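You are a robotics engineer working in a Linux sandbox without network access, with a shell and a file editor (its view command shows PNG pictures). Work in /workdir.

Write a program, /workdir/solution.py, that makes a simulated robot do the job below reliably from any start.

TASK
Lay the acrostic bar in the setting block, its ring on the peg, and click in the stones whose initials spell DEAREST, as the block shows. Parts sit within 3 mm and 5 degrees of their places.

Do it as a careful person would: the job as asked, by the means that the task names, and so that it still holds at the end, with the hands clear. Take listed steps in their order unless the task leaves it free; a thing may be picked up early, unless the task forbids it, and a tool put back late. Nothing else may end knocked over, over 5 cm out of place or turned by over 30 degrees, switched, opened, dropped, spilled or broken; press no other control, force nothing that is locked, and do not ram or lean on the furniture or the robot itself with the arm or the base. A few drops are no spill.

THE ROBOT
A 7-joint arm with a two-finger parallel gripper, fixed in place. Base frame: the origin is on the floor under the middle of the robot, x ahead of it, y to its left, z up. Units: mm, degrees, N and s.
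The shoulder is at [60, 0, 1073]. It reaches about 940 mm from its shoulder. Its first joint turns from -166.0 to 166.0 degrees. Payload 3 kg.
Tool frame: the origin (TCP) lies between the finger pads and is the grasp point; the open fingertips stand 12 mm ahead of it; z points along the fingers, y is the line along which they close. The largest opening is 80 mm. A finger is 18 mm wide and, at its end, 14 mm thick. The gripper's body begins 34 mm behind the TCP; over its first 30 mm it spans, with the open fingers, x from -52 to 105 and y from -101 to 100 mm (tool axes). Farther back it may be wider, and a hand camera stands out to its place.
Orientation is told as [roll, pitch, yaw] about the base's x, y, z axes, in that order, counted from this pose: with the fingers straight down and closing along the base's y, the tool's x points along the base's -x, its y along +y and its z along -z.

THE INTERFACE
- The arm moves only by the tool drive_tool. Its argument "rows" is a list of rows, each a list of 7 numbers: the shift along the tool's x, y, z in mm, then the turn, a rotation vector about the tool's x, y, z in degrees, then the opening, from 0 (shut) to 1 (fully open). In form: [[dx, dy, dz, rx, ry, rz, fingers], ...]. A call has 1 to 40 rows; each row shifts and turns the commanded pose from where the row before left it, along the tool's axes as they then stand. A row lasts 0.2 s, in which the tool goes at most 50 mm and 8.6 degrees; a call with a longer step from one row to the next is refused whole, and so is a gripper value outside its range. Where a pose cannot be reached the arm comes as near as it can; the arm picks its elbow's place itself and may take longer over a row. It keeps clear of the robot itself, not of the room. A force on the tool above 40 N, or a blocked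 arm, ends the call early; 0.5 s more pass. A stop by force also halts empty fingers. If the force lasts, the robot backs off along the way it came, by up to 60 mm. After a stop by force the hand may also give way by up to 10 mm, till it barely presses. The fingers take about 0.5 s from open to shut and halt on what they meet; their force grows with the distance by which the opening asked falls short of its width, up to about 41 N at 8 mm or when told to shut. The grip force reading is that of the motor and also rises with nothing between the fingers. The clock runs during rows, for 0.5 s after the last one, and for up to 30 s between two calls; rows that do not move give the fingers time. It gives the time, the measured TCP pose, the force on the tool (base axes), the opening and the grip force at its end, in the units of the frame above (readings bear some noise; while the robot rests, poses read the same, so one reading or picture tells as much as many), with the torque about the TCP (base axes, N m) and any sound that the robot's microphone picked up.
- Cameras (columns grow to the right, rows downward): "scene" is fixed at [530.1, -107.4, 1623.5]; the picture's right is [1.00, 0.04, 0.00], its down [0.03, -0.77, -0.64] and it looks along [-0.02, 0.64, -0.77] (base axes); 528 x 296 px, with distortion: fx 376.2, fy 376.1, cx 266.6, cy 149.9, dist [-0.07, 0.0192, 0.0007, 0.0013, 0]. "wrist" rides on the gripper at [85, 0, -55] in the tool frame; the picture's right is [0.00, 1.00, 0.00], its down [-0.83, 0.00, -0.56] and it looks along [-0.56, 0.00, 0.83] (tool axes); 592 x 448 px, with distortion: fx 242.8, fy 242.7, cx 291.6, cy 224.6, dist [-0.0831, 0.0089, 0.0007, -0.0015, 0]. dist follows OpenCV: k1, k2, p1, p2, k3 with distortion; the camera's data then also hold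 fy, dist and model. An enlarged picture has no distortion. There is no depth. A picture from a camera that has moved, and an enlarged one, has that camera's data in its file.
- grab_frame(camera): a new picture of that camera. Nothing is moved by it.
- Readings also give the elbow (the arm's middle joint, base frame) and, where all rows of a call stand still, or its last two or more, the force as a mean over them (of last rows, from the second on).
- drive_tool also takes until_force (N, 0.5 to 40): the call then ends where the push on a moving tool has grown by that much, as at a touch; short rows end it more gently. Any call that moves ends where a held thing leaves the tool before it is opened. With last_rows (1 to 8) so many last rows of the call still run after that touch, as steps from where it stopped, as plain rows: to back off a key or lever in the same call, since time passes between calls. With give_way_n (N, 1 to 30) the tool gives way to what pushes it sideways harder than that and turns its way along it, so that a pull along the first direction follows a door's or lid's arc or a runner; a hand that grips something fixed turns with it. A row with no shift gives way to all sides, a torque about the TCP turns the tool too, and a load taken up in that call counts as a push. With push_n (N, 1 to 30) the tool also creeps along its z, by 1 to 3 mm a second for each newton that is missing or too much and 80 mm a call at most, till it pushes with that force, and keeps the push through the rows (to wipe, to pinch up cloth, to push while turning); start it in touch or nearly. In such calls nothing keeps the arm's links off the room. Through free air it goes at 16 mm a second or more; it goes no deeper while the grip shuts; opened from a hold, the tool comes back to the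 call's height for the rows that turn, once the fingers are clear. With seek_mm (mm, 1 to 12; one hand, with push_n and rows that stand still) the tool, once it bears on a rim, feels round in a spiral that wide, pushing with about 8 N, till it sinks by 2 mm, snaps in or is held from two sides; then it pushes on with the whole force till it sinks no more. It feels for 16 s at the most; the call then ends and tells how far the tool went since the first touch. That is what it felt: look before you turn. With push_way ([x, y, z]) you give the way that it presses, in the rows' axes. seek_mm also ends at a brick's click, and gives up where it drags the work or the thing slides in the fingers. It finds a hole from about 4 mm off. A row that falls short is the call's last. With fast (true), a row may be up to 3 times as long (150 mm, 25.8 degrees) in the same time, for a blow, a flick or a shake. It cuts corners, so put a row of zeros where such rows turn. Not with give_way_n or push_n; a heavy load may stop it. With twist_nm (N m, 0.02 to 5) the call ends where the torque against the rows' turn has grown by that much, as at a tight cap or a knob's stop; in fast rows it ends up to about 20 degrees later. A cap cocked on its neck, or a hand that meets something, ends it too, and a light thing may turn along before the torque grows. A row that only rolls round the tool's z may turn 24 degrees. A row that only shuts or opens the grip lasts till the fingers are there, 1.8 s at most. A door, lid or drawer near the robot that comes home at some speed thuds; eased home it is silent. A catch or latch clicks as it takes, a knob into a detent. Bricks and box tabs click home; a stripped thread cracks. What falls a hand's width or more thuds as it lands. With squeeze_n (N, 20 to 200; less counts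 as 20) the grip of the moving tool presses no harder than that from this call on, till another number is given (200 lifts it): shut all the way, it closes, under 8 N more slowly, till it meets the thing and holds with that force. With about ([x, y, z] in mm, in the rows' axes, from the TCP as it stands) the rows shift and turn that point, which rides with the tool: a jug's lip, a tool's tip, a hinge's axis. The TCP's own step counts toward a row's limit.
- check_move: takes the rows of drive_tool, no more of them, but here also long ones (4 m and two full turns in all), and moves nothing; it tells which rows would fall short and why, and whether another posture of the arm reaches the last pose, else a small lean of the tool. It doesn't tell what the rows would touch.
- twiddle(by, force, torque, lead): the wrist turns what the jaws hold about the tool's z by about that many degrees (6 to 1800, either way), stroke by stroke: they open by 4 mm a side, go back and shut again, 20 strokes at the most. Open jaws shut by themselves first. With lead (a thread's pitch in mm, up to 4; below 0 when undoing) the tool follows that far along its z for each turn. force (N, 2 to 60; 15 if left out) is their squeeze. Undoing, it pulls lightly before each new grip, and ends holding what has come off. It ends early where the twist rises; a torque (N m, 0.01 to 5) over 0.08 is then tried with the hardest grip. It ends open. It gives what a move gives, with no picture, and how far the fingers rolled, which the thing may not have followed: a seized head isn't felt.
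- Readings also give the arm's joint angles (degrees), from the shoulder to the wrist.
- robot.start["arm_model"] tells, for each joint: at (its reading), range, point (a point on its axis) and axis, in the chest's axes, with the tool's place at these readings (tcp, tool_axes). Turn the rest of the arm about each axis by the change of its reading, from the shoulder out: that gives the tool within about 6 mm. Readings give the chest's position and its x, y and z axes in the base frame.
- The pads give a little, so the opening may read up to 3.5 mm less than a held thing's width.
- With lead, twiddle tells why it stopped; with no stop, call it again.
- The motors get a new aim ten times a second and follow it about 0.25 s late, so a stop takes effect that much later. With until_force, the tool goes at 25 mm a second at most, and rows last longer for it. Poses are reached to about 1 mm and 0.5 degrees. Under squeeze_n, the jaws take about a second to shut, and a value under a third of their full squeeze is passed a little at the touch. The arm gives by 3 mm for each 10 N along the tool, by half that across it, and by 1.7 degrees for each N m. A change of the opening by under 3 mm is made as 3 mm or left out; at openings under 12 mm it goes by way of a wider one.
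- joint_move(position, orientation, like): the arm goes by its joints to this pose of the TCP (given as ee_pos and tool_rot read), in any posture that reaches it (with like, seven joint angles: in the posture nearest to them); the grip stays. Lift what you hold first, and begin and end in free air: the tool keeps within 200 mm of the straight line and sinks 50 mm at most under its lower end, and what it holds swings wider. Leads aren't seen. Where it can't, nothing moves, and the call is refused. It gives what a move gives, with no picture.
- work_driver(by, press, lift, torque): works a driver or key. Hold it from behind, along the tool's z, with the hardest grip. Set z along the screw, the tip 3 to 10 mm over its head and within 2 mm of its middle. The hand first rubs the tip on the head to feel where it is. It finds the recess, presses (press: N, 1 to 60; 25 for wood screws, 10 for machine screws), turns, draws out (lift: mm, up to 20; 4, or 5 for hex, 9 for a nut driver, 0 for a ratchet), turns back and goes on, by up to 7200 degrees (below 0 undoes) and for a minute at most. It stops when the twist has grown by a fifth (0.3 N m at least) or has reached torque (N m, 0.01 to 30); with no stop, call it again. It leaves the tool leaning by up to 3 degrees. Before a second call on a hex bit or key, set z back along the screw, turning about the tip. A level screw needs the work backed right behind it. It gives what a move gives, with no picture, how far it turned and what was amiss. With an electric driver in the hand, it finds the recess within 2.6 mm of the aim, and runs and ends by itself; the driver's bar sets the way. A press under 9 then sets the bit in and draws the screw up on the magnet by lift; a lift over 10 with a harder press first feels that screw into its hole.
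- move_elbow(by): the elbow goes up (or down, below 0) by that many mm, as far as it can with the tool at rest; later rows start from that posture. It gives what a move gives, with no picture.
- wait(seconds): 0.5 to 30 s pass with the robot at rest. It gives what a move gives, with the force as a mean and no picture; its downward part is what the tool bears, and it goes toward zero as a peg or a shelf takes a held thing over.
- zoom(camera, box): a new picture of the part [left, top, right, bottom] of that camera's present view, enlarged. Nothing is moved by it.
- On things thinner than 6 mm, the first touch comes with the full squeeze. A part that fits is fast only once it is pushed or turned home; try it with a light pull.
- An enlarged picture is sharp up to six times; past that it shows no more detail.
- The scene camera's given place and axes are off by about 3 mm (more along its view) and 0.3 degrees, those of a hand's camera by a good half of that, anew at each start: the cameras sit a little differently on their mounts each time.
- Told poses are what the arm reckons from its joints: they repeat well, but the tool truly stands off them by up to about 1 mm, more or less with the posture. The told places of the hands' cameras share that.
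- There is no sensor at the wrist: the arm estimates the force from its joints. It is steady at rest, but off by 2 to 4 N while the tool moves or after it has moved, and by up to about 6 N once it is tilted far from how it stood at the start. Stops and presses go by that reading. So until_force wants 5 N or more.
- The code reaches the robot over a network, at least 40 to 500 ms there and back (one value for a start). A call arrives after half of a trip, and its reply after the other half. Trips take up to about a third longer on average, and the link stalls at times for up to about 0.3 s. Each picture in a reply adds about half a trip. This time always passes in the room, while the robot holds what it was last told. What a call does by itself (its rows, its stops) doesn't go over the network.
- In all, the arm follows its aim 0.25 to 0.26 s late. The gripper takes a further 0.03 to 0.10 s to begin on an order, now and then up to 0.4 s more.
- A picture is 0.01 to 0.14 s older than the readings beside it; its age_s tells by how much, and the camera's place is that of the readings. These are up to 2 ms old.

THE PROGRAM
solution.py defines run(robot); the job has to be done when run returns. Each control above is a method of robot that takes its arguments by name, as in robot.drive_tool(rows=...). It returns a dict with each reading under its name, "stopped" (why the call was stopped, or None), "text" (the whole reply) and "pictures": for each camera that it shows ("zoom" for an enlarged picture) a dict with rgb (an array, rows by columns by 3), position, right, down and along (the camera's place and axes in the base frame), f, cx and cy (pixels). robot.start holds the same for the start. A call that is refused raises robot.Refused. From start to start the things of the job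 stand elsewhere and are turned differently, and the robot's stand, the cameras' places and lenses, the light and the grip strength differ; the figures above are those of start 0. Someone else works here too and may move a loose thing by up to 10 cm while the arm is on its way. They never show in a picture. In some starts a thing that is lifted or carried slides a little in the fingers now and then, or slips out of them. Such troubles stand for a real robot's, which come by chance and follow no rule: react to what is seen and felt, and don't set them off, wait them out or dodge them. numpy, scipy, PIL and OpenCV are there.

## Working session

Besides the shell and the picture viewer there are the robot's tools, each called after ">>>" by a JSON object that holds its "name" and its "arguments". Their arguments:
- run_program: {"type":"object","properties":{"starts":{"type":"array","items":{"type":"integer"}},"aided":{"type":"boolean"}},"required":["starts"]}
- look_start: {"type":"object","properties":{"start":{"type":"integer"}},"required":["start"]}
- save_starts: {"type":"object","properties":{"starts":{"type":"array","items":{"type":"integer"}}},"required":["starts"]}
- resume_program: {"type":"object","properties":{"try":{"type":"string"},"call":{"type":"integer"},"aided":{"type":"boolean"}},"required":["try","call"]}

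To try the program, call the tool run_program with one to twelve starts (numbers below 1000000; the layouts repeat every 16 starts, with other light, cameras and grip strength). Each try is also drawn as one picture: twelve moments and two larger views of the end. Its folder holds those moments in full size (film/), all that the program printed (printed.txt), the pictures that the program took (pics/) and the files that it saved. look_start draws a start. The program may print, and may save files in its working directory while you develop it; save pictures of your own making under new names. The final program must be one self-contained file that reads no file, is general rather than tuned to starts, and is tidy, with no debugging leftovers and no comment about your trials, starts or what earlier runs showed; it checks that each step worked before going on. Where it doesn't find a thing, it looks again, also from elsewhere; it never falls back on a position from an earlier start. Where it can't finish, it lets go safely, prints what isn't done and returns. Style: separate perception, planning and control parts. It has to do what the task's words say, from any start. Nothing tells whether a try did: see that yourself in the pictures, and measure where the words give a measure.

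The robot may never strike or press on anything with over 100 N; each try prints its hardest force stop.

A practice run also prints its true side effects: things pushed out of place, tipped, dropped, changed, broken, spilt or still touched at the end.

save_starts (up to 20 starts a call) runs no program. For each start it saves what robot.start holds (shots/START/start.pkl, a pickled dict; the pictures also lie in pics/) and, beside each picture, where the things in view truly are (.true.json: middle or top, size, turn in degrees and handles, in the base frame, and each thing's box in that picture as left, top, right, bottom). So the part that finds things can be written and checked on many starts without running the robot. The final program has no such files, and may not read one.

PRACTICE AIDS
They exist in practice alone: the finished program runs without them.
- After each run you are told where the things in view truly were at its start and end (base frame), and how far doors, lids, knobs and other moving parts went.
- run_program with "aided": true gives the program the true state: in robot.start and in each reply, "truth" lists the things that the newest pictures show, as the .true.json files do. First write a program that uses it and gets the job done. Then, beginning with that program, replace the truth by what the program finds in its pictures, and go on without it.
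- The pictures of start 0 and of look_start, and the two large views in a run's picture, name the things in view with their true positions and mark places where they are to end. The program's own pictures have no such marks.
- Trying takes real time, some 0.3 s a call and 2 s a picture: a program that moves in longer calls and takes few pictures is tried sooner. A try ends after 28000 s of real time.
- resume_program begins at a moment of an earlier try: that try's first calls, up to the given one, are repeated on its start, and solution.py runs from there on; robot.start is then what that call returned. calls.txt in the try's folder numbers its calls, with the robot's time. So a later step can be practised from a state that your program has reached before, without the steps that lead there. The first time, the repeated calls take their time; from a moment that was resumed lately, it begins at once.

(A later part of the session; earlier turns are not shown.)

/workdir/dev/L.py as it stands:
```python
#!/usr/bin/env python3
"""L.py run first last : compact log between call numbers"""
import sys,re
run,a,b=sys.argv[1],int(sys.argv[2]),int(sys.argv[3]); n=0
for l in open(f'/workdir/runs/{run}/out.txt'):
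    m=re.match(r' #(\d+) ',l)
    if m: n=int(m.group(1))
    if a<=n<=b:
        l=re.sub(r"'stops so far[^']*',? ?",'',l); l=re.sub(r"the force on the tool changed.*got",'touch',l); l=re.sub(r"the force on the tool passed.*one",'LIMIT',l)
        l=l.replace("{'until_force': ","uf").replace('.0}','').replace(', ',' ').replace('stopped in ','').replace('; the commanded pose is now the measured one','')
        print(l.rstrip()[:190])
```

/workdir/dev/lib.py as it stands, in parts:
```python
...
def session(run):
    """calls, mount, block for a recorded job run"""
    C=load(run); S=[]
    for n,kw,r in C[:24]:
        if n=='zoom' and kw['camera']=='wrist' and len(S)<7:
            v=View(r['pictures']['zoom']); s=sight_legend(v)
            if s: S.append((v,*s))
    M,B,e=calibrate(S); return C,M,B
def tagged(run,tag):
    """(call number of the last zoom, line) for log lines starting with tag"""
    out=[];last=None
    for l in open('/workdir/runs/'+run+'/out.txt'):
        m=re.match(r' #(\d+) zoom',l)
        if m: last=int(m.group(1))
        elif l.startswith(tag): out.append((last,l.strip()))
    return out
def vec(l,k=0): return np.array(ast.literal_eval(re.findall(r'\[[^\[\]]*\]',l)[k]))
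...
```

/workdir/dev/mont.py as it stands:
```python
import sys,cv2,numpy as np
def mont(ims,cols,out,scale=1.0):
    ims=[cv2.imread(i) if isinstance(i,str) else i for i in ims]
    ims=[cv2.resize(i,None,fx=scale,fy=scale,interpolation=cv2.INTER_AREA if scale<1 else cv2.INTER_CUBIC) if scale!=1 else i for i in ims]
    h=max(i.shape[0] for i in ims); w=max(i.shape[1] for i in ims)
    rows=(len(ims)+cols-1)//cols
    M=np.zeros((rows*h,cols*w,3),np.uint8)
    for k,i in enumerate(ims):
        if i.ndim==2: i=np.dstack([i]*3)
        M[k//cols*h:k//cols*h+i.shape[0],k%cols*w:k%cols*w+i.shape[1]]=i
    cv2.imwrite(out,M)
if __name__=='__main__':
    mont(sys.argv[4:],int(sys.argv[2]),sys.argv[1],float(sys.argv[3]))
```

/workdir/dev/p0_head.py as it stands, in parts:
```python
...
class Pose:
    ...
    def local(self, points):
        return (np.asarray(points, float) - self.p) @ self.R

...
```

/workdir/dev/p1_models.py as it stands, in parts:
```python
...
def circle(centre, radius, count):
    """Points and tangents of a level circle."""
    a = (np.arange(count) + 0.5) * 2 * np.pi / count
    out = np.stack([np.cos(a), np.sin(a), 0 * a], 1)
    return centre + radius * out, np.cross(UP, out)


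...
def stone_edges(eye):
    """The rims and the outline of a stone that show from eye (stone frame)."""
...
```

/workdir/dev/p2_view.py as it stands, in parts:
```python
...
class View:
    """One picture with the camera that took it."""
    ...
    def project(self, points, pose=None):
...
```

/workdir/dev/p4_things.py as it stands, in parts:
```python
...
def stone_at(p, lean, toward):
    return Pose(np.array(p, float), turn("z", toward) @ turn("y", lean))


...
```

>>> {"name": "run_program", "arguments": {"starts": [220,221,222,223,224,225,226,227,228,229,230,231]}}

```text
start 220: the program ran to its end; ended at 301 s after 174 calls; force stops 0; side effects: none; picture: runs/018_start220/film.png
truly, at the start (base frame, mm): acrostic bar middle [753.0, -154.0, 774.0], turned -88.0 degrees; sapphire stone middle [739.0, 111.0, 769.0], turned 48.0 degrees; emerald stone middle [789.0, -296.0, 769.0], turned 41.0 degrees; ruby stone middle [626.0, -149.0, 769.0], turned -178.0 degrees; topaz stone middle [819.0, 64.0, 769.0], turned -156.0 degrees; diamond stone middle [726.0, -340.0, 769.0], turned -123.0 degrees; emerald stone middle [776.0, 11.0, 769.0], turned 168.0 degrees; amethyst stone middle [651.0, -273.0, 769.0], turned -16.0 degrees; stone stand middle [683.0, -150.0, 765.0], turned -90.0 degrees; coral stone middle [688.0, -222.0, 774.0], turned -90.0 degrees; jet stone middle [688.0, -42.0, 774.0], turned -90.0 degrees
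truly, at the end (base frame, mm): acrostic bar middle [838.0, -147.0, 781.0], turned -90.0 degrees; sapphire stone middle [838.0, -202.0, 788.0], turned 33.0 degrees; emerald stone middle [838.0, -110.0, 788.0], turned 43.0 degrees; ruby stone middle [838.0, -156.0, 788.0], turned -172.0 degrees; topaz stone middle [838.0, -225.0, 788.0], turned -154.0 degrees; diamond stone middle [838.0, -87.0, 788.0], turned -105.0 degrees; emerald stone middle [838.0, -179.0, 788.0], turned 168.0 degrees; amethyst stone middle [838.0, -133.0, 788.0], turned 86.0 degrees; stone stand middle [683.0, -150.0, 765.0], turned -90.0 degrees; coral stone middle [688.0, -222.0, 774.0], turned -90.0 degrees; jet stone middle [688.0, -42.0, 774.0], turned -90.0 degrees
truly, parts that move: punch drawer slides from 0 (shut) to 135 (open) mm: 0 at the start, 0 to 0 on the way, 0 at the end; punch lever turns from -18 (shut) to 8 (open) degrees: -18 at the start, -18 to -18 on the way, -18 at the end; punch ram slides from -18 (shut) to 8 (open) mm: -17.6 at the start, -17.6 to -17.6 on the way, -17.6 at the end
The bar is laid and spells DEAREST.

start 221: the program ran to its end; ended at 326 s after 210 calls; force stops 0; side effects: none; picture: runs/018_start221/film.png
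truly, at the start (base frame, mm): acrostic bar middle [418.0, 587.0, 774.0], turned -44.0 degrees; sapphire stone middle [354.0, 490.0, 769.0], turned 77.0 degrees; emerald stone middle [610.0, 398.0, 769.0], turned -44.0 degrees; ruby stone middle [423.0, 420.0, 769.0], turned -70.0 degrees; topaz stone middle [337.0, 711.0, 769.0], turned 107.0 degrees; diamond stone middle [262.0, 651.0, 769.0], turned 65.0 degrees; emerald stone middle [678.0, 429.0, 769.0], turned 78.0 degrees; amethyst stone middle [612.0, 458.0, 769.0], turned -147.0 degrees; jet stone middle [339.0, 563.0, 774.0], turned -45.0 degrees; stone stand middle [412.0, 483.0, 765.0], turned -45.0 degrees; bar rest middle [425.0, 580.0, 765.0], turned -44.0 degrees; coral stone middle [467.0, 436.0, 774.0], turned -45.0 degrees; setting block middle [513.0, 583.0, 773.0], turned -45.0 degrees
truly, at the end (base frame, mm): acrostic bar middle [519.0, 595.0, 781.0], turned -45.0 degrees; sapphire stone middle [558.0, 556.0, 788.0], turned 10.0 degrees; emerald stone middle [542.0, 572.0, 788.0], turned -51.0 degrees; ruby stone middle [525.0, 588.0, 788.0], turned -132.0 degrees; topaz stone middle [574.0, 540.0, 788.0], turned 71.0 degrees; diamond stone middle [476.0, 637.0, 788.0], turned 44.0 degrees; emerald stone middle [492.0, 620.0, 788.0], turned 80.0 degrees; amethyst stone middle [509.0, 604.0, 788.0], turned -153.0 degrees; jet stone middle [339.0, 563.0, 774.0], turned -45.0 degrees; stone stand middle [412.0, 483.0, 765.0], turned -45.0 degrees; bar rest middle [423.0, 579.0, 765.0], turned -44.0 degrees; coral stone middle [467.0, 436.0, 774.0], turned -45.0 degrees; setting block middle [513.0, 583.0, 773.0], turned -45.0 degrees
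truly, parts that move: punch drawer slides from 0 (shut) to 135 (open) mm: 0 at the start, 0 to 0 on the way, 0 at the end; punch lever turns from -18 (shut) to 8 (open) degrees: -18 at the start, -18 to -18 on the way, -18 at the end; punch ram slides from -18 (shut) to 8 (open) mm: -17.6 at the start, -17.6 to -17.6 on the way, -17.6 at the end
Setback: stopped in row 5: the held thing left the tool; the commanded pose is now the measured one
The bar is laid and spells DEAREST.

start 222: the program ran to its end; ended at 275 s after 173 calls; force stops 0; side effects: none; picture: runs/018_start222/film.png
truly, at the start (base frame, mm): acrostic bar middle [482.0, 505.0, 774.0], turned -46.0 degrees; sapphire stone middle [603.0, 285.0, 769.0], turned 142.0 degrees; emerald stone middle [402.0, 428.0, 769.0], turned 141.0 degrees; ruby stone middle [676.0, 393.0, 769.0], turned 62.0 degrees; topaz stone middle [708.0, 315.0, 769.0], turned 68.0 degrees; diamond stone middle [702.0, 421.0, 769.0], turned 60.0 degrees; emerald stone middle [377.0, 607.0, 769.0], turned 135.0 degrees; amethyst stone middle [641.0, 328.0, 769.0], turned 18.0 degrees
truly, at the end (base frame, mm): acrostic bar middle [554.0, 558.0, 781.0], turned -45.0 degrees; sapphire stone middle [593.0, 519.0, 788.0], turned 145.0 degrees; emerald stone middle [528.0, 584.0, 788.0], turned 103.0 degrees; ruby stone middle [561.0, 552.0, 788.0], turned 65.0 degrees; topaz stone middle [609.0, 503.0, 788.0], turned 70.0 degrees; diamond stone middle [512.0, 600.0, 788.0], turned 34.0 degrees; emerald stone middle [577.0, 535.0, 788.0], turned 107.0 degrees; amethyst stone middle [544.0, 568.0, 788.0], turned 21.0 degrees
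truly, parts that move: punch drawer slides from 0 (shut) to 135 (open) mm: 0 at the start, 0 to 0 on the way, 0 at the end; punch lever turns from -18 (shut) to 8 (open) degrees: -18 at the start, -18 to -18 on the way, -18 at the end; punch ram slides from -18 (shut) to 8 (open) mm: -17.6 at the start, -17.6 to -17.6 on the way, -17.6 at the end
The bar is laid and spells DEAREST.

start 223: the program ran to its end; ended at 454 s after 278 calls; force stops 0; side effects: none; picture: runs/018_start223/film.png
truly, at the start (base frame, mm): acrostic bar middle [497.0, 502.0, 774.0], turned -47.0 degrees; sapphire stone middle [562.0, 390.0, 768.0], turned -89.0 degrees; emerald stone middle [343.0, 637.0, 769.0], turned 171.0 degrees; ruby stone middle [367.0, 593.0, 769.0], turned -50.0 degrees; topaz stone middle [636.0, 401.0, 769.0], turned 66.0 degrees; diamond stone middle [287.0, 694.0, 769.0], turned -39.0 degrees; emerald stone middle [599.0, 312.0, 769.0], turned 159.0 degrees; amethyst stone middle [474.0, 352.0, 769.0], turned 45.0 degrees
truly, at the end (base frame, mm): acrostic bar middle [554.0, 559.0, 781.0], turned -45.0 degrees; sapphire stone middle [593.0, 520.0, 788.0], turned -59.0 degrees; emerald stone middle [577.0, 537.0, 788.0], turned 135.0 degrees; ruby stone middle [561.0, 553.0, 788.0], turned -105.0 degrees; topaz stone middle [610.0, 504.0, 788.0], turned 71.0 degrees; diamond stone middle [512.0, 601.0, 788.0], turned -70.0 degrees; emerald stone middle [528.0, 585.0, 788.0], turned 162.0 degrees; amethyst stone middle [545.0, 569.0, 788.0], turned -10.0 degrees
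truly, parts that move: punch drawer slides from 0 (shut) to 135 (open) mm: 0 at the start, 0 to 0 on the way, 0 at the end; punch lever turns from -18 (shut) to 8 (open) degrees: -18 at the start, -18 to -18 on the way, -18 at the end; punch ram slides from -18 (shut) to 8 (open) mm: -17.6 at the start, -17.6 to -17.6 on the way, -17.6 at the end
Setback: the stone is not where it was
The bar is laid and spells DEAREST.

start 224: the program ran to its end; ended at 272 s after 171 calls; force stops 0; side effects: none; picture: runs/018_start224/film.png
truly, at the start (base frame, mm): acrostic bar middle [558.0, 490.0, 774.0], turned -44.0 degrees; sapphire stone middle [366.0, 633.0, 769.0], turned 108.0 degrees; emerald stone middle [483.0, 613.0, 769.0], turned 119.0 degrees; ruby stone middle [694.0, 380.0, 769.0], turned 138.0 degrees; topaz stone middle [406.0, 702.0, 769.0], turned 84.0 degrees; diamond stone middle [719.0, 296.0, 769.0], turned 155.0 degrees; emerald stone middle [759.0, 426.0, 769.0], turned 170.0 degrees; amethyst stone middle [781.0, 346.0, 769.0], turned 49.0 degrees; jet stone middle [445.0, 528.0, 774.0], turned -45.0 degrees; stone stand middle [518.0, 448.0, 765.0], turned -45.0 degrees; coral stone middle [573.0, 400.0, 774.0], turned -45.0 degrees; bar rest middle [565.0, 484.0, 765.0], turned -44.0 degrees
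truly, at the end (base frame, mm): acrostic bar middle [624.0, 560.0, 781.0], turned -45.0 degrees; sapphire stone middle [663.0, 521.0, 788.0], turned 80.0 degrees; emerald stone middle [647.0, 537.0, 788.0], turned 101.0 degrees; ruby stone middle [631.0, 553.0, 788.0], turned 150.0 degrees; topaz stone middle [680.0, 504.0, 788.0], turned 68.0 degrees; diamond stone middle [582.0, 602.0, 788.0], turned -162.0 degrees; emerald stone middle [598.0, 586.0, 788.0], turned 152.0 degrees; amethyst stone middle [615.0, 569.0, 788.0], turned 54.0 degrees; jet stone middle [445.0, 528.0, 774.0], turned -45.0 degrees; stone stand middle [518.0, 448.0, 765.0], turned -45.0 degrees; coral stone middle [573.0, 400.0, 774.0], turned -45.0 degrees; bar rest middle [565.0, 483.0, 765.0], turned -44.0 degrees
truly, parts that move: punch drawer slides from 0 (shut) to 135 (open) mm: 0 at the start, 0 to 0 on the way, 0 at the end; punch lever turns from -18 (shut) to 8 (open) degrees: -18 at the start, -18 to -18 on the way, -18 at the end; punch ram slides from -18 (shut) to 8 (open) mm: -17.6 at the start, -17.6 to -17.6 on the way, -17.6 at the end
The bar is laid and spells DEAREST.

start 225: the program ran to its end; ended at 700 s after 420 calls; force stops 0; side effects: none; picture: runs/018_start225/film.png
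truly, at the start (base frame, mm): acrostic bar middle [555.0, 511.0, 774.0], turned -46.0 degrees; sapphire stone middle [471.0, 443.0, 769.0], turned 79.0 degrees; emerald stone middle [673.0, 413.0, 769.0], turned 2.0 degrees; ruby stone middle [485.0, 709.0, 769.0], turned -152.0 degrees; topaz stone middle [756.0, 421.0, 769.0], turned -109.0 degrees; diamond stone middle [678.0, 278.0, 769.0], turned -109.0 degrees; emerald stone middle [699.0, 336.0, 769.0], turned -106.0 degrees; amethyst stone middle [552.0, 347.0, 769.0], turned -12.0 degrees
truly, at the end (base frame, mm): acrostic bar middle [625.0, 559.0, 781.0], turned -45.0 degrees; sapphire stone middle [664.0, 520.0, 788.0], turned 19.0 degrees; emerald stone middle [647.0, 536.0, 788.0], turned 15.0 degrees; ruby stone middle [631.0, 553.0, 788.0], turned 143.0 degrees; topaz stone middle [680.0, 504.0, 788.0], turned 74.0 degrees; diamond stone middle [582.0, 601.0, 788.0], turned 57.0 degrees; emerald stone middle [598.0, 585.0, 788.0], turned -96.0 degrees; amethyst stone middle [615.0, 569.0, 788.0], turned 31.0 degrees
truly, parts that move: punch drawer slides from 0 (shut) to 135 (open) mm: 0 at the start, 0 to 0 on the way, 0 at the end; punch lever turns from -18 (shut) to 8 (open) degrees: -18 at the start, -18 to -18 on the way, -18 at the end; punch ram slides from -18 (shut) to 8 (open) mm: -17.6 at the start, -17.6 to -17.6 on the way, -17.6 at the end
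Setback: stopped in row 14: the held thing left the tool; the commanded pose is now the measured one
Setback: stopped in row 32: the held thing left the tool; the commanded pose is now the measured one
The bar is laid and spells DEAREST.

start 226: the program ran to its end; ended at 1611 s after 528 calls; force stops 0; side effects: none; picture: runs/018_start226/film.png
truly, at the start (base frame, mm): acrostic bar middle [621.0, 433.0, 774.0], turned -51.0 degrees; sapphire stone middle [464.0, 605.0, 769.0], turned -29.0 degrees; emerald stone middle [521.0, 646.0, 769.0], turned -108.0 degrees; ruby stone middle [669.0, 238.0, 769.0], turned 141.0 degrees; topaz stone middle [494.0, 536.0, 769.0], turned -59.0 degrees; diamond stone middle [515.0, 599.0, 769.0], turned -70.0 degrees; emerald stone middle [762.0, 336.0, 769.0], turned -50.0 degrees; amethyst stone middle [723.0, 301.0, 769.0], turned -124.0 degrees; coral stone middle [608.0, 365.0, 774.0], turned -45.0 degrees; stone stand middle [554.0, 412.0, 765.0], turned -45.0 degrees; jet stone middle [481.0, 492.0, 774.0], turned -45.0 degrees; bar rest middle [627.0, 426.0, 765.0], turned -51.0 degrees; setting block middle [654.0, 513.0, 773.0], turned -45.0 degrees
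truly, at the end (base frame, mm): acrostic bar middle [660.0, 524.0, 781.0], turned -45.0 degrees; sapphire stone middle [699.0, 485.0, 788.0], turned -71.0 degrees; emerald stone middle [683.0, 502.0, 788.0], turned -124.0 degrees; ruby stone middle [667.0, 518.0, 788.0], turned 166.0 degrees; topaz stone middle [492.0, 577.0, 769.0], turned -167.0 degrees; diamond stone middle [618.0, 567.0, 788.0], turned -36.0 degrees; emerald stone middle [634.0, 550.0, 788.0], turned -38.0 degrees; amethyst stone middle [650.0, 534.0, 788.0], turned -106.0 degrees; coral stone middle [608.0, 365.0, 774.0], turned -45.0 degrees; stone stand middle [554.0, 412.0, 765.0], turned -45.0 degrees; jet stone middle [481.0, 492.0, 774.0], turned -45.0 degrees; bar rest middle [627.0, 426.0, 765.0], turned -51.0 degrees; setting block middle [654.0, 513.0, 773.0], turned -45.0 degrees
truly, parts that move: punch drawer slides from 0 (shut) to 135 (open) mm: 0 at the start, 0 to 0 on the way, 0 at the end; heat tool switch slides from 0 (shut) to 10 (open) mm: 0 at the start, 0 to 0 on the way, 0 at the end
Setback: stopped in row 26: the held thing left the tool; the commanded pose is now the measured one
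Not done: the topaz in socket 7 has not clicked in.

start 227: the program ran to its end; ended at 291 s after 177 calls; force stops 1, the hardest at 40 N; side effects: none; picture: runs/018_start227/film.png
truly, at the start (base frame, mm): acrostic bar middle [631.0, 475.0, 774.0], turned -44.0 degrees; sapphire stone middle [452.0, 631.0, 769.0], turned 165.0 degrees; emerald stone middle [533.0, 634.0, 769.0], turned 24.0 degrees; ruby stone middle [543.0, 431.0, 769.0], turned -69.0 degrees; topaz stone middle [522.0, 582.0, 769.0], turned 177.0 degrees; diamond stone middle [419.0, 576.0, 769.0], turned -50.0 degrees; emerald stone middle [730.0, 402.0, 769.0], turned -170.0 degrees; amethyst stone middle [819.0, 329.0, 769.0], turned -169.0 degrees; jet stone middle [516.0, 528.0, 774.0], turned -45.0 degrees; stone stand middle [589.0, 448.0, 765.0], turned -45.0 degrees; coral stone middle [643.0, 400.0, 774.0], turned -45.0 degrees; bar rest middle [638.0, 469.0, 765.0], turned -44.0 degrees; setting block middle [689.0, 548.0, 773.0], turned -45.0 degrees
truly, at the end (base frame, mm): acrostic bar middle [696.0, 560.0, 781.0], turned -45.0 degrees; sapphire stone middle [735.0, 521.0, 788.0], turned 153.0 degrees; emerald stone middle [719.0, 537.0, 788.0], turned 23.0 degrees; ruby stone middle [702.0, 553.0, 788.0], turned -91.0 degrees; topaz stone middle [751.0, 505.0, 788.0], turned 164.0 degrees; diamond stone middle [653.0, 602.0, 788.0], turned -39.0 degrees; emerald stone middle [670.0, 586.0, 788.0], turned -161.0 degrees; amethyst stone middle [686.0, 569.0, 788.0], turned -160.0 degrees; jet stone middle [516.0, 528.0, 774.0], turned -45.0 degrees; stone stand middle [589.0, 448.0, 765.0], turned -45.0 degrees; coral stone middle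 [643.0, 400.0, 774.0], turned -45.0 degrees; bar rest middle [638.0, 469.0, 765.0], turned -44.0 degrees; setting block middle [690.0, 548.0, 773.0], turned -45.0 degrees
truly, parts that move: punch drawer slides from 0 (shut) to 135 (open) mm: 0 at the start, 0 to 0 on the way, 0 at the end; punch lever turns from -18 (shut) to 8 (open) degrees: -18 at the start, -18 to -18 on the way, -18 at the end; punch ram slides from -18 (shut) to 8 (open) mm: -17.6 at the start, -17.6 to -17.6 on the way, -17.6 at the end
The bar is laid and spells DEAREST.

start 228: the program ran to its end; ended at 337 s after 188 calls; force stops 0; side effects: none; picture: runs/018_start228/film.png
truly, at the start (base frame, mm): acrostic bar middle [377.0, 536.0, 774.0], turned -44.0 degrees; sapphire stone middle [281.0, 647.0, 769.0], turned 17.0 degrees; emerald stone middle [475.0, 424.0, 769.0], turned -69.0 degrees; ruby stone middle [521.0, 412.0, 769.0], turned 52.0 degrees; topaz stone middle [495.0, 298.0, 769.0], turned 20.0 degrees; diamond stone middle [240.0, 691.0, 769.0], turned 71.0 degrees; emerald stone middle [581.0, 355.0, 769.0], turned 73.0 degrees; amethyst stone middle [534.0, 333.0, 769.0], turned -168.0 degrees; jet stone middle [304.0, 528.0, 774.0], turned -45.0 degrees; stone stand middle [377.0, 448.0, 765.0], turned -45.0 degrees; bar rest middle [384.0, 530.0, 765.0], turned -44.0 degrees
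truly, at the end (base frame, mm): acrostic bar middle [483.0, 560.0, 781.0], turned -45.0 degrees; sapphire stone middle [522.0, 521.0, 788.0], turned -20.0 degrees; emerald stone middle [506.0, 537.0, 788.0], turned -85.0 degrees; ruby stone middle [490.0, 553.0, 788.0], turned 46.0 degrees; topaz stone middle [539.0, 504.0, 788.0], turned 24.0 degrees; diamond stone middle [441.0, 602.0, 788.0], turned 40.0 degrees; emerald stone middle [457.0, 585.0, 788.0], turned 76.0 degrees; amethyst stone middle [473.0, 569.0, 788.0], turned -175.0 degrees; jet stone middle [304.0, 528.0, 774.0], turned -45.0 degrees; stone stand middle [377.0, 448.0, 765.0], turned -45.0 degrees; bar rest middle [384.0, 530.0, 765.0], turned -44.0 degrees
truly, parts that move: punch drawer slides from 0 (shut) to 135 (open) mm: 0 at the start, 0 to 0 on the way, 0 at the end; punch lever turns from -18 (shut) to 8 (open) degrees: -18 at the start, -18 to -18 on the way, -18 at the end; punch ram slides from -18 (shut) to 8 (open) mm: -17.6 at the start, -17.6 to -17.6 on the way, -17.6 at the end
The bar is laid and spells DEAREST.

start 229: the program ran to its end; ended at 305 s after 178 calls; force stops 0; side effects: none; picture: runs/018_start229/film.png
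truly, at the start (base frame, mm): acrostic bar middle [540.0, 388.0, 774.0], turned -44.0 degrees; sapphire stone middle [453.0, 496.0, 769.0], turned -42.0 degrees; emerald stone middle [711.0, 324.0, 769.0], turned -110.0 degrees; ruby stone middle [728.0, 250.0, 769.0], turned 146.0 degrees; topaz stone middle [389.0, 561.0, 769.0], turned 6.0 degrees; diamond stone middle [303.0, 544.0, 769.0], turned -79.0 degrees; emerald stone middle [683.0, 169.0, 769.0], turned -6.0 degrees; amethyst stone middle [614.0, 273.0, 769.0], turned 37.0 degrees; coral stone middle [537.0, 294.0, 774.0], turned -45.0 degrees; stone stand middle [483.0, 342.0, 765.0], turned -45.0 degrees
truly, at the end (base frame, mm): acrostic bar middle [589.0, 453.0, 781.0], turned -45.0 degrees; sapphire stone middle [629.0, 414.0, 788.0], turned -67.0 degrees; emerald stone middle [612.0, 430.0, 788.0], turned -113.0 degrees; ruby stone middle [596.0, 446.0, 788.0], turned 157.0 degrees; topaz stone middle [645.0, 398.0, 788.0], turned -30.0 degrees; diamond stone middle [547.0, 495.0, 788.0], turned -112.0 degrees; emerald stone middle [563.0, 479.0, 788.0], turned 7.0 degrees; amethyst stone middle [580.0, 463.0, 788.0], turned -20.0 degrees; coral stone middle [537.0, 294.0, 774.0], turned -45.0 degrees; stone stand middle [483.0, 342.0, 765.0], turned -45.0 degrees
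truly, parts that move: punch drawer slides from 0 (shut) to 135 (open) mm: 0 at the start, 0 to 0 on the way, 0 at the end
The bar is laid and spells DEAREST.

start 230: the program ran to its end; ended at 350 s after 170 calls; force stops 0; side effects: none; picture: runs/018_start230/film.png
truly, at the start (base frame, mm): acrostic bar middle [603.0, 434.0, 774.0], turned -43.0 degrees; sapphire stone middle [562.0, 570.0, 769.0], turned 104.0 degrees; emerald stone middle [606.0, 321.0, 768.0], turned 7.0 degrees; ruby stone middle [526.0, 533.0, 769.0], turned -48.0 degrees; diamond stone middle [834.0, 314.0, 769.0], turned 129.0 degrees; emerald stone middle [706.0, 360.0, 769.0], turned -103.0 degrees; amethyst stone middle [749.0, 230.0, 769.0], turned 20.0 degrees; coral stone middle [643.0, 330.0, 774.0], turned -45.0 degrees; stone stand middle [589.0, 377.0, 765.0], turned -45.0 degrees
truly, at the end (base frame, mm): acrostic bar middle [695.0, 488.0, 781.0], turned -45.0 degrees; sapphire stone middle [734.0, 449.0, 788.0], turned 96.0 degrees; emerald stone middle [669.0, 514.0, 788.0], turned 117.0 degrees; ruby stone middle [702.0, 481.0, 788.0], turned -53.0 degrees; topaz stone middle [751.0, 433.0, 788.0], turned 152.0 degrees; diamond stone middle [653.0, 530.0, 788.0], turned 101.0 degrees; emerald stone middle [718.0, 465.0, 788.0], turned -71.0 degrees; amethyst stone middle [686.0, 498.0, 788.0], turned 42.0 degrees; coral stone middle [643.0, 330.0, 774.0], turned -45.0 degrees; stone stand middle [589.0, 377.0, 765.0], turned -45.0 degrees
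truly, parts that move: punch drawer slides from 0 (shut) to 135 (open) mm: 0 at the start, 0 to 0 on the way, 0 at the end; punch lever turns from -18 (shut) to 8 (open) degrees: -18 at the start, -18 to -18 on the way, -18 at the end; punch ram slides from -18 (shut) to 8 (open) mm: -17.6 at the start, -17.6 to -17.6 on the way, -17.6 at the end
The bar is laid and spells DEAREST.

start 231: the program ran to its end; ended at 405 s after 229 calls; force stops 0; side effects: none; picture: runs/018_start231/film.png
truly, at the start (base frame, mm): acrostic bar middle [570.0, 573.0, 774.0], turned -47.0 degrees; sapphire stone middle [391.0, 733.0, 769.0], turned 19.0 degrees; emerald stone middle [696.0, 450.0, 769.0], turned -50.0 degrees; ruby stone middle [828.0, 441.0, 769.0], turned -159.0 degrees; topaz stone middle [721.0, 370.0, 769.0], turned 21.0 degrees; diamond stone middle [425.0, 553.0, 769.0], turned 58.0 degrees; emerald stone middle [721.0, 516.0, 769.0], turned -60.0 degrees; amethyst stone middle [520.0, 751.0, 769.0], turned -47.0 degrees; coral stone middle [579.0, 476.0, 774.0], turned -44.0 degrees; stone stand middle [524.0, 522.0, 765.0], turned -44.0 degrees; jet stone middle [450.0, 601.0, 774.0], turned -44.0 degrees
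truly, at the end (base frame, mm): acrostic bar middle [625.0, 630.0, 781.0], turned -45.0 degrees; sapphire stone middle [664.0, 591.0, 788.0], turned 1.0 degrees; emerald stone middle [599.0, 656.0, 788.0], turned -39.0 degrees; ruby stone middle [631.0, 624.0, 788.0], turned 160.0 degrees; topaz stone middle [680.0, 575.0, 788.0], turned 43.0 degrees; diamond stone middle [582.0, 672.0, 788.0], turned -66.0 degrees; emerald stone middle [648.0, 608.0, 788.0], turned -88.0 degrees; amethyst stone middle [615.0, 640.0, 788.0], turned -93.0 degrees; coral stone middle [579.0, 476.0, 774.0], turned -44.0 degrees; stone stand middle [524.0, 522.0, 765.0], turned -44.0 degrees; jet stone middle [450.0, 601.0, 774.0], turned -44.0 degrees
truly, parts that move: punch drawer slides from 0 (shut) to 135 (open) mm: 0 at the start, 0 to 0 on the way, 0 at the end; punch lever turns from -18 (shut) to 8 (open) degrees: -18 at the start, -18 to -18 on the way, -18 at the end; punch ram slides from -18 (shut) to 8 (open) mm: -17.6 at the start, -17.6 to -17.6 on the way, -17.6 at the end
The bar is laid and spells DEAREST.
```

```bash
cd /workdir/dev; grep -n -v '^ #' ../runs/018_start226/out.txt | sed -n '/=== slot 6/,$p' | cut -c1-130 | head -50; echo; grep -v '^ #' ../runs/017_start163/out.txt | cut -c1-150 | head -16
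```

```text
408:=== slot 6
409:grasp [221.91, 10.0, 0.0] 578.03 10 False 23
412:measure [494.64, 535.2, 770.08] 0.01 102.74 0.8 topaz None
417:place [494.61, 575.91, 779.5] [188.04, 10.0, 0.0]
426:measure [492.18, 575.17, 770.35] 9.62 60.82 0.6 topaz None
427:grasp [240.82, 10.0, 0.0] 607.66 10 False 23
430:measure [492.53, 576.01, 770.04] 0.1 -149.81 0.76 topaz None
435:place [494.61, 575.91, 779.57] [188.04, 10.0, 0.0]
444:measure [492.84, 575.42, 770.39] 8.95 60.28 0.61 topaz None
445:grasp [240.28, 10.0, 0.0] 608.21 10 False 23
448:measure [493.67, 576.14, 769.99] 0.2 -131.51 0.75 topaz None
453:place [494.61, 575.91, 779.57] [188.04, 10.0, 0.0]
462:measure [493.16, 574.38, 770.4] 8.83 72.74 0.59 topaz None
463:grasp [72.74, 10.0, -0.0] 669.4 10 False 23
466:measure [493.54, 575.84, 770.25] 0.19 -178.55 0.75 topaz None
471:place [494.61, 575.91, 779.57] [188.04, 10.0, 0.0]
480:measure [493.16, 574.56, 770.36] 9.56 62.52 0.59 topaz None
481:grasp [242.52, 10.0, 0.0] 607.9 10 False 23
484:measure [493.55, 575.56, 770.05] 0.04 115.36 0.76 topaz None
489:place [494.61, 575.91, 779.57] [188.04, 10.0, 0.0]
498:measure [492.3, 574.65, 770.37] 9.25 60.88 0.62 topaz None
499:grasp [240.88, 10.0, 0.0] 607.32 10 False 23
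502:measure [493.0, 575.92, 770.01] 0.49 -154.51 0.76 topaz None
507:place [494.61, 575.91, 779.57] [188.04, 10.0, 0.0]
516:measure [491.73, 575.07, 770.32] 3.81 53.96 0.71 topaz None
517:grasp [173.96, 10.0, 0.0] 621.88 10 False 23
520:measure [491.67, 575.05, 770.16] 0.17 93.47 0.73 topaz None
525:place [494.61, 575.91, 779.49] [188.04, 10.0, 0.0]
534:measure [493.24, 575.04, 770.4] 9.3 63.16 0.59 topaz None
535:grasp [228.16, 10.0, 0.0] 608.01 10 False 23
538:measure [494.12, 576.12, 770.11] 0.06 142.2 0.8 topaz None
543:place [494.61, 575.91, 779.57] [188.04, 10.0, 0.0]
552:measure [492.66, 575.34, 770.39] 9.18 59.11 0.62 topaz None
553:grasp [239.11, 10.0, 0.0] 607.97 10 False 23
556:measure [493.44, 576.06, 769.94] 0.26 -106.45 0.77 topaz None
561:place [494.61, 575.91, 779.57] [188.04, 10.0, 0.0]
570:measure [492.27, 574.35, 770.37] 9.25 61.42 0.6 topaz None
571:grasp [241.42, 10.0, 0.0] 607.11 10 False 23
574:measure [492.92, 575.44, 769.95] 0.04 -64.06 0.75 topaz None
579:place [494.61, 575.91, 779.57] [188.04, 10.0, 0.0]
588:measure [492.45, 574.49, 770.36] 9.06 61.2 0.61 topaz None
589:grasp [241.2, 10.0, 0.0] 607.31 10 False 23
592:measure [492.99, 575.28, 769.96] 0.39 -151.54 0.76 topaz None
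597:place [494.61, 575.91, 779.57] [188.04, 10.0, 0.0]
606:measure [492.65, 575.02, 770.35] 9.28 64.54 0.59 topaz None
607:grasp [229.54, 10.0, 0.0] 607.6 10 False 23
610:measure [493.34, 575.87, 769.97] 0.1 145.97 0.8 topaz None
615:place [494.61, 575.91, 779.57] [188.04, 10.0, 0.0]
624:measure [492.87, 575.31, 770.26] 3.48 51.94 0.75 topaz None
625:grasp [171.94, 10.0, 0.0] 623.68 10 False 23

calib 7 [-0.27, -0.19, 1.98] [676.0, 534.26, 779.07] -45.15 0.17
stand [-1.19, -122.26, -8.01] 0.23 1.08 0.39
survey [(None, [-214.0, -159.0]), ('sapphire', [-228.0, -92.0]), (None, [-145.0, -78.0]), ('emerald', [-173.0, -33.0]), ('ruby', [-22.0, -167.0]), (No
study bar [696.35, 560.31, 783.34] -43.94 8.36 0.7 None
drag [743.58, 514.19, 786.0] [-1.53, -1.67, -0.0] [217.06, 30.0, 0.0]
bed view 0.85 [0.21, 0.21, -0.16]
check bar [[0.04, -1.17, 0.42], [0.05, 0.09, -1.14]] 0.67 0.79 None
=== slot 0
measure [521.52, 582.34, 769.97] 0.14 118.51 0.72 topaz None
measure [418.6, 577.04, 770.1] 0.4 52.48 0.74 diamond None
grasp [180.0, 30.0, 0.0] 558.53 30 True 23.0
measure [418.94, 577.25, 770.0] 0.26 26.93 0.75 diamond None
held [-4.67, -0.43, 10.94] [-4.64, 0.0, 11.05] 0.15 0.63
bar local [-0.38, 0.19, 0.02] 0.35 [192.14, 30.0, 0.0] 689.59
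entered [0.39, 0.69, 1.41]
set? [-0.68, 0.8, 0.21] 0.07 0.71 None
```

```bash
cd /workdir/dev; grep -n -v '^ #' ../runs/018_start226/out.txt | sed -n '/=== slot 5/,/=== slot 6/p' | cut -c1-150 | head -50; grep '^survey' ../runs/018_start226/out.txt; grep '^calib' ../runs/018_start226/out.txt; grep -n 'SETBACK' ../runs/018_start226/out.txt
```

```text
382:=== slot 5
385:measure [464.19, 604.31, 770.22] 3.2 60.43 0.78 sapphire None
386:grasp [180.0, 5.0, 0.0] 635.2 5 True 23.0
389:measure [464.31, 604.51, 770.19] 0.19 -27.44 0.79 sapphire None
397:held [0.33, 0.26, 10.15] [0.23, 0.0, 9.8] -1.12 0.54
398:bar local [-0.22, 0.1, 0.01] 0.55 [141.24, 5.0, 0.0] 713.63
401:entered [0.37, -0.19, 1.6]
407:set? [-0.09, -0.08, 0.28] 0.14 0.62 None
408:=== slot 6
survey [(None, [-131.0, -78.0]), ('sapphire', [-201.0, -52.0]), (None, [-163.0, -27.0]), ('emerald', [-190.0, 18.0]), (None, [-109.0, -120.0]), ('ruby', [203.0, -166.0]), (None, [71.0, -121.0]), ('amethyst', [197.0, -84.0]), ('emerald', [201.0, -32.0])] [553.85, 411.71, 771.17]
survey [('ruby', [204.0, -163.0]), (None, [71.0, -116.0]), (None, [-131.0, -77.0]), (None, [-109.0, -115.0]), ('emerald', [-190.0, 20.0]), ('sapphire', [-200.0, -49.0]), (None, [7.0, 149.0])] [554.76, 412.44, 771.17]
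survey [('sapphire', [-200.0, -50.0]), ('emerald', [-189.0, 20.0]), (None, [-108.0, -118.0]), (None, [-128.0, -78.0]), (None, [73.0, -117.0]), (None, [17.0, 146.0]), ('amethyst', [3.0, 38.0]), ('ruby', [206.0, -164.0])] [554.71, 411.49, 771.18]
calib 7 [1.75, 0.21, 0.59] [641.66, 497.84, 779.19] -44.97 0.11
129:SETBACK stopped in row 26: the held thing left the tool; the commanded pose is now the measured one 
```

```bash
cd /workdir/dev; grep -n -v '^ #' ../runs/018_start226/out.txt | awk -F: '$1>=118 && $1<=382' | cut -c1-120 | grep -v 'held \|bar local\|entered\|stand'
```

```text
119:measure [722.81, 299.55, 770.1] 0.13 -136.91 0.78 amethyst None
120:grasp [140.0, 15.0, 0.0] 626.64 15 True 23.0
123:measure [722.99, 299.62, 770.17] 0.17 134.68 0.82 amethyst None
132:measure [655.73, 537.62, 793.53] 126.86 127.86 0.32 None None
135:measure [669.04, 518.44, 787.33] 39.57 -82.14 0.37 topaz None
140:measure [608.3, 364.45, 775.18] 0.47 -19.05 0.69 coral None
143:measure [481.23, 491.91, 775.19] 0.21 -27.77 0.78 jet None
146:measure [464.62, 604.39, 770.11] 0.2 -72.22 0.81 sapphire None
149:measure [668.99, 237.35, 770.07] 0.13 -126.1 0.79 ruby None
169:survey [('ruby', [204.0, -163.0]), (None, [71.0, -116.0]), (None, [-131.0, -77.0]), (None, [-109.0, -115.0]), ('emer
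172:measure [757.47, 609.28, 769.31] 104.01 68.89 0.15 None None
175:measure [754.6, 610.26, 769.39] 77.14 -97.78 0.14 diamond None
180:measure [494.51, 535.39, 770.18] 0.26 -51.2 0.72 topaz None
183:measure [481.18, 491.82, 775.13] 0.54 -81.88 0.75 jet None
186:measure [608.31, 364.46, 775.19] 0.41 -70.61 0.78 coral None
189:measure [669.03, 237.45, 770.11] 0.18 -156.71 0.76 ruby None
192:measure [464.52, 604.61, 770.19] 0.08 -131.04 0.79 sapphire None
195:measure [521.44, 646.04, 770.14] 0.08 113.47 0.78 emerald None
215:survey [('sapphire', [-200.0, -50.0]), ('emerald', [-189.0, 20.0]), (None, [-108.0, -118.0]), (None, [-128.0, -78.0]
218:measure [673.68, 508.24, 793.52] 128.69 -24.8 0.7 None None
221:measure [636.48, 543.04, 789.35] 39.51 118.25 0.37 emerald None
224:measure [663.2, 536.84, 769.6] 129.24 1.88 0.37 None None
229:measure [673.53, 508.19, 793.71] 132.15 -26.42 0.66 None None
232:measure [699.03, 480.22, 789.4] 47.14 123.34 0.35 topaz None
235:measure [681.19, 494.24, 789.46] 125.63 -45.2 0.34 None None
240:measure [715.1, 464.01, 789.39] 47.74 121.89 0.36 topaz None
243:measure [714.8, 471.51, 793.6] 56.3 44.84 0.62 diamond None
246:measure [759.12, 586.74, 769.38] 107.3 -58.08 0.14 None None
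249:measure [762.24, 605.94, 769.33] 104.98 41.83 0.14 None None
254:measure [494.06, 535.39, 770.34] 4.17 41.91 0.75 topaz None
255:grasp [153.58, 20.0, 0.0] 688.34 20 False 23
258:measure [673.73, 508.09, 793.93] 133.7 -26.28 0.64 None None
263:place [733.52, 250.59, 778.98] [155.4, 20.0, 0.0]
272:measure [733.49, 251.3, 769.71] 131.89 -26.11 0.68 None None
273:grasp [153.89, -10.0, 0.0] 664.78 31.89 False 23.0
276:measure [733.65, 250.95, 769.84] 131.37 -25.78 0.73 amethyst None
281:place [732.63, 252.32, 777.75] [120.4, 31.89, 0.0]
290:measure [732.93, 250.56, 768.94] 88.68 -59.79 0.65 amethyst None
291:grasp [120.21, -10.0, 0.0] 644.21 32.68 False 23.0
294:measure [732.75, 250.22, 768.6] 89.03 -59.87 0.75 amethyst None
299:place [732.57, 252.43, 778.36] [120.4, 32.68, 0.0]
308:measure [733.53, 250.95, 769.29] 40.37 -59.83 0.72 amethyst None
309:grasp [120.17, -15.37, 0.0] 650.19 25 True 23.0
312:measure [733.07, 250.65, 769.04] 41.03 -59.77 0.86 amethyst None
330:set? [0.11, 0.57, 0.46] 0.2 0.69 None
331:=== slot 3
334:measure [668.87, 237.31, 769.93] 0.5 79.77 0.81 ruby None
335:grasp [140.0, 15.0, 0.0] 551.81 15 True 23.0
338:measure [668.81, 237.42, 770.15] 0.16 153.63 0.78 ruby None
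355:set? [-0.19, -0.2, 0.28] 0.09 0.71 None
356:=== slot 4
359:measure [521.45, 645.31, 770.24] 4.7 61.87 0.7 emerald None
360:grasp [180.0, 15.0, 0.0] 684.73 15 True 23.0
363:measure [521.63, 645.9, 770.15] 0.19 -148.15 0.82 emerald None
381:set? [0.07, 0.27, 0.23] 0.22 0.71 None
382:=== slot 5
```

```bash
cd /workdir/dev; python3 - <<'E'
from lib import *
run='018_start226'; C,M,B=session(run); T=tagged(run,'measure')
sel=[(i,l) for i,l in T if any(k in l for k in ('[655.73','[669.04','[673.68','[714.8, 471','[715.1, 464'))]
ims=[]
for i,l in sel:
    m=re.match(r'measure (\[.*?\]) (\S+) (\S+) (\S+)',l); pose=stone_at(vec(l),float(m.group(2)),float(m.group(3)))
    v=View(C[i][2]['pictures']['zoom'],M); im=v.rgb.copy(); Pp,_=stone_edges(pose.local(v.pose.p))
    for p in v.project(pose(Pp)): cv2.circle(im,tuple(int(q) for q in p),1,(0,255,255),-1)
    ims.append(im[:,:,::-1]); print(i,l)
i=sel[1][0]+2; ims.insert(2,C[i][2]['pictures']['zoom']['rgb'][:,:,::-1])
mont(ims,3,'/workdir/tmp/m.png',0.8)
E
```

```text
98 measure [655.73, 537.62, 793.53] 126.86 127.86 0.32 None None
100 measure [669.04, 518.44, 787.33] 39.57 -82.14 0.37 topaz None
166 measure [673.68, 508.24, 793.52] 128.69 -24.8 0.7 None None
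182 measure [715.1, 464.01, 789.39] 47.74 121.89 0.36 topaz None
184 measure [714.8, 471.51, 793.6] 56.3 44.84 0.62 diamond None
```

View /workdir/tmp/m.png

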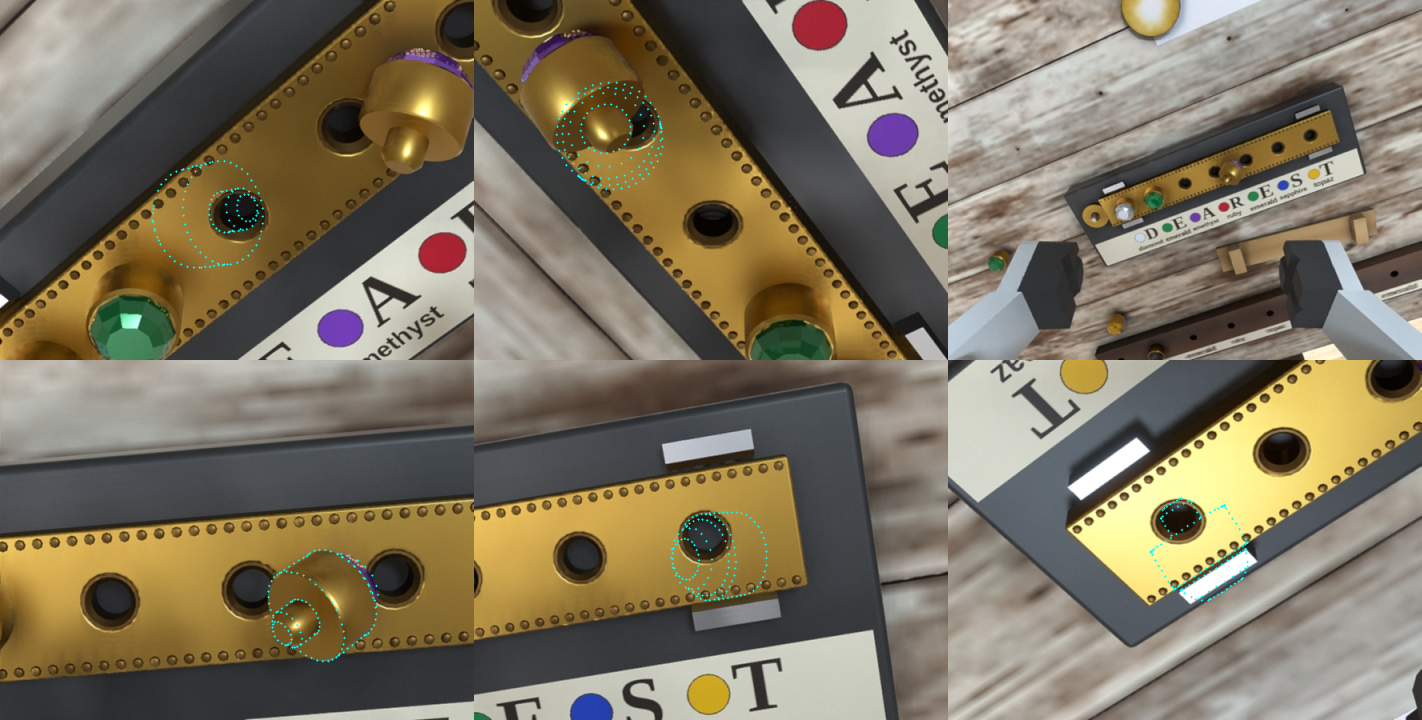

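```bash
cd /workdir/dev; grep -v '^ #' ../runs/018_start225/out.txt | cut -c1-100 | grep -v 'held \|bar local\|entered\|stand\|^bar\|^bed\|^check\|^study\|^place\|^set' | awk '{printf "%s | ", $0; if (NR%2==0) print ""}' | sed 's/measure //g; s/ None//g; s/, / /g' ; n=$(grep -m1 'passed' ../runs/018_start227/out.txt | sed 's/^ #\([0-9]*\).*/\1/'); ./L.py 018_start227 $((n-3)) $((n+3))
```

```text
calib 7 [0.7 0.51 -1.75] [605.41 533.58 779.54] -45.24 0.24 | survey [('ruby' [-209.0 33.0]) ('sapphire' [-30.0 -160.0]) (None [-108.0 -120.0]) (None [- | 
=== slot 0 | [531.39 554.11 780.54] 79.55 133.34 0.2847995 diamond | 
[542.84 568.21 780.96] 129.36 120.59 0.16487147 | [551.89 346.29 769.5] 179.59 -1.61 0.59 | 
[756.07 421.14 770.39] 0.25 -140.17 0.67 topaz | grasp [200.0 35.0 0.0] 445.81 -13.0 False 23.0 | 
[551.76 346.33 769.48] 179.69 148.31 0.7 | [371.8 612.92 769.89] 132.88 -161.2 0.59 | 
grasp [198.8 30.0 0.0] 550.93 -12.88 False 23.0 | [371.57 612.63 769.7] 127.45 -161.15 0.65 | 
[372.66 613.06 769.08] 90.69 -162.15 0.62 | [372.56 611.45 769.1] 87.53 -161.22 0.5 amethyst | 
grasp [197.85 35.0 0.0] 547.12 -9.69 False 23.0 | [372.32 612.86 769.11] 91.32 -161.87 0.55 | 
[372.59 612.82 769.65] 40.93 -161.43 0.65 amethyst | [446.09 527.1 775.47] 0.15 3.64 0.73 jet | 
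[470.99 442.1 770.45] 0.24 -148.74 0.73004824 sapphire | [672.7 412.72 770.43] 0.38 178.4 0.76 emerald | 
[698.35 335.65 770.42] 0.33 130.89 0.73 emerald | [484.91 708.68 770.4] 0.66 -90.32 0.75 ruby | 
[572.88 399.38 775.52] 0.23 -58.47 0.62 coral | survey [('emerald' [205.0 -71.0]) (None [233.0 -119.0]) (None [187.0 29.0]) ('emerald' [13 | 
[746.24 407.06 769.58] 101.6 41.09 0.3 diamond | [741.56 409.5 769.31] 86.01 -135.47 0.114768505 diamond | 
[704.32 378.92 769.58] 175.15 -100.24 0.65 | [678.11 278.26 770.62] 0.21 -133.29 0.69 diamond | 
grasp [140.0 10.0 0.0] 582.82 10 True 23.0 | [678.0 277.68 770.52] 0.15 -109.11 0.73 diamond | 
[636.25 355.5 770.13] 138.79 106.22 0.106428206 | [642.46 349.92 770.06] 133.36 149.46 0.10723241 | 
[681.26 342.87 769.7] 175.19 -95.77 0.67 | [703.84 637.57 769.52] 99.78 157.82 0.17 | 
[717.86 644.43 769.86] 175.14 8.1 0.16 | [481.7 854.88 769.93] 129.59 113.0 0.18421592 | 
[477.11 825.94 769.17] 87.61 134.47 0.2265856 diamond | grasp [100.0 -15.0 0.0] 649.25 33.0 False 23.0 | 
[705.12 380.25 769.8] 177.41 -85.69 0.64 | [459.38 612.27 769.99] 132.41 12.49 0.65 | 
grasp [192.49 -10.0 0.0] 677.85 32.41 False 23.0 | [460.63 612.56 770.12] 130.91 12.52 0.66 topaz | 
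[457.46 612.47 769.16] 88.9 11.65 0.61 topaz | grasp [-20.0 -10.0 0.0] 604.65 38.0 False 23.0 | 
[680.98 343.49 769.6] 178.02 158.9 0.67 | [695.61 286.67 769.74] 129.7 130.59 0.68 | 
grasp [130.59 30.0 0.0] 599.26 -9.7 False 23.0 | [695.44 286.48 769.67] 127.33 125.82 0.65 | 
[694.38 285.16 769.11] 89.26 160.61 0.5 diamond | [695.03 284.64 769.21] 88.06 158.02 0.51 diamond | 
grasp [-21.98 -10.0 0.0] 589.94 32.06 False 23.0 | [694.4 286.03 769.05] 88.86 158.43 0.72 diamond | 
[701.68 276.68 770.05] 132.46 -76.16 0.55 diamond | grasp [103.84 -10.0 0.0] 612.3 32.46 False 23.0 | 
[701.81 277.08 770.11] 130.99 -75.39 0.65 diamond | [697.19 281.47 769.16] 91.19 12.42 0.55 diamond | 
[697.87 281.68 769.2] 88.17 12.63 0.56 diamond | grasp [192.63 -10.0 0.0] 654.8 32.17 False 23.0 | 
[698.44 282.08 768.96] 88.39 12.62 0.65 diamond | [695.73 285.19 769.64] 40.41 14.83 0.66 diamond | 
grasp [194.83 -10.41 0.0] 657.78 30 True 23.0 | [695.34 284.41 769.69] 47.93 14.99 0.65 diamond | 
=== slot 1 | [672.5 412.84 770.41] 0.23 151.01 0.75 emerald | 
[699.28 336.66 770.55] 0.18 111.18 0.7 emerald | grasp [150.0 15.0 0.0] 617.1 15 True 23.0 | 
[699.29 335.73 770.5] 0.27 -143.3 0.76 emerald | === slot 2 | 
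[371.46 613.41 769.71] 40.66 -161.49 0.68 amethyst | grasp [198.51 25.66 -0.0] 553.3 -15 True 23.0 | 
[372.3 612.77 769.55] 41.39 -160.67 0.68 amethyst | === slot 3 | 
[485.05 707.83 770.66] 4.53 67.74 0.62 ruby | grasp [220.0 20.0 0.0] 688.0 20 True 23.0 | 
[484.37 708.94 770.47] 0.31 -86.2 0.75 ruby | === slot 4 | 
grasp [150.0 15.0 0.0] 637.46 15 True 23.0 | [672.1 412.86 770.36] 0.28 -176.2 0.79 emerald | 
=== slot 5 | [470.21 441.83 770.39] 0.06 102.53 0.63 sapphire | 
grasp [220.0 15.0 0.0] 479.63 15 True 23.0 | [471.24 442.33 770.47] 0.46 -104.48 0.74 sapphire | 
=== slot 6 | grasp [191.65 -10.0 0.0] 676.62 32.9 False 23.0 | 
[457.48 613.28 769.1] 88.93 11.17 0.72 topaz | [386.53 626.81 769.53] 40.73 17.81 0.71 topaz | 
grasp [197.81 -15.73 0.0] 671.64 25 True 23.0 | [387.55 626.75 769.4] 41.07 17.58 0.63 topaz | 
 #163 2 uf8 [750.9 504.8 807.7] [-0.1 29.9 170.7] w 13.2 35.1 F [-0.2 2.2 0.7] t 257.6
 #164 11 uf8 [750.4 505.1 802.2] [-0.1 29.8 171.1] w 13.2 35.5 F [0.1 1.5 0.3] t 259.9 ["row 8: touch"]
entered [-0.19 0.3 1.24]
 #165 24 uf19 [750.5 505.1 801.2] [-0.1 29.8 171.1] w 13.4 35.4 F [-0.5 1.6 2.2] t 263.7 ["row 16: touch"]
 #166 30 uf26 [750.2 505.3 799.7] [-0.5 30.5 171.0] w 13.8 34.8 F [-0.6 1.4 2.7] t 267.8 ['row 18: LIMIT']
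 #167 2  [750.2 505.5 799.6] [-0.5 30.5 171.0] w 18.9 0.2 F [0.1 1.7 1.6] t 269.0
 #168 4  [750.1 504.8 822.2] [-0.4 30.4 171.0] w 18.8 0.0 F [0.5 2.0 -0.9] t 270.5
 #169 zoom
set? [-0.34 0.37 0.59] 0.53 0.74 None
```

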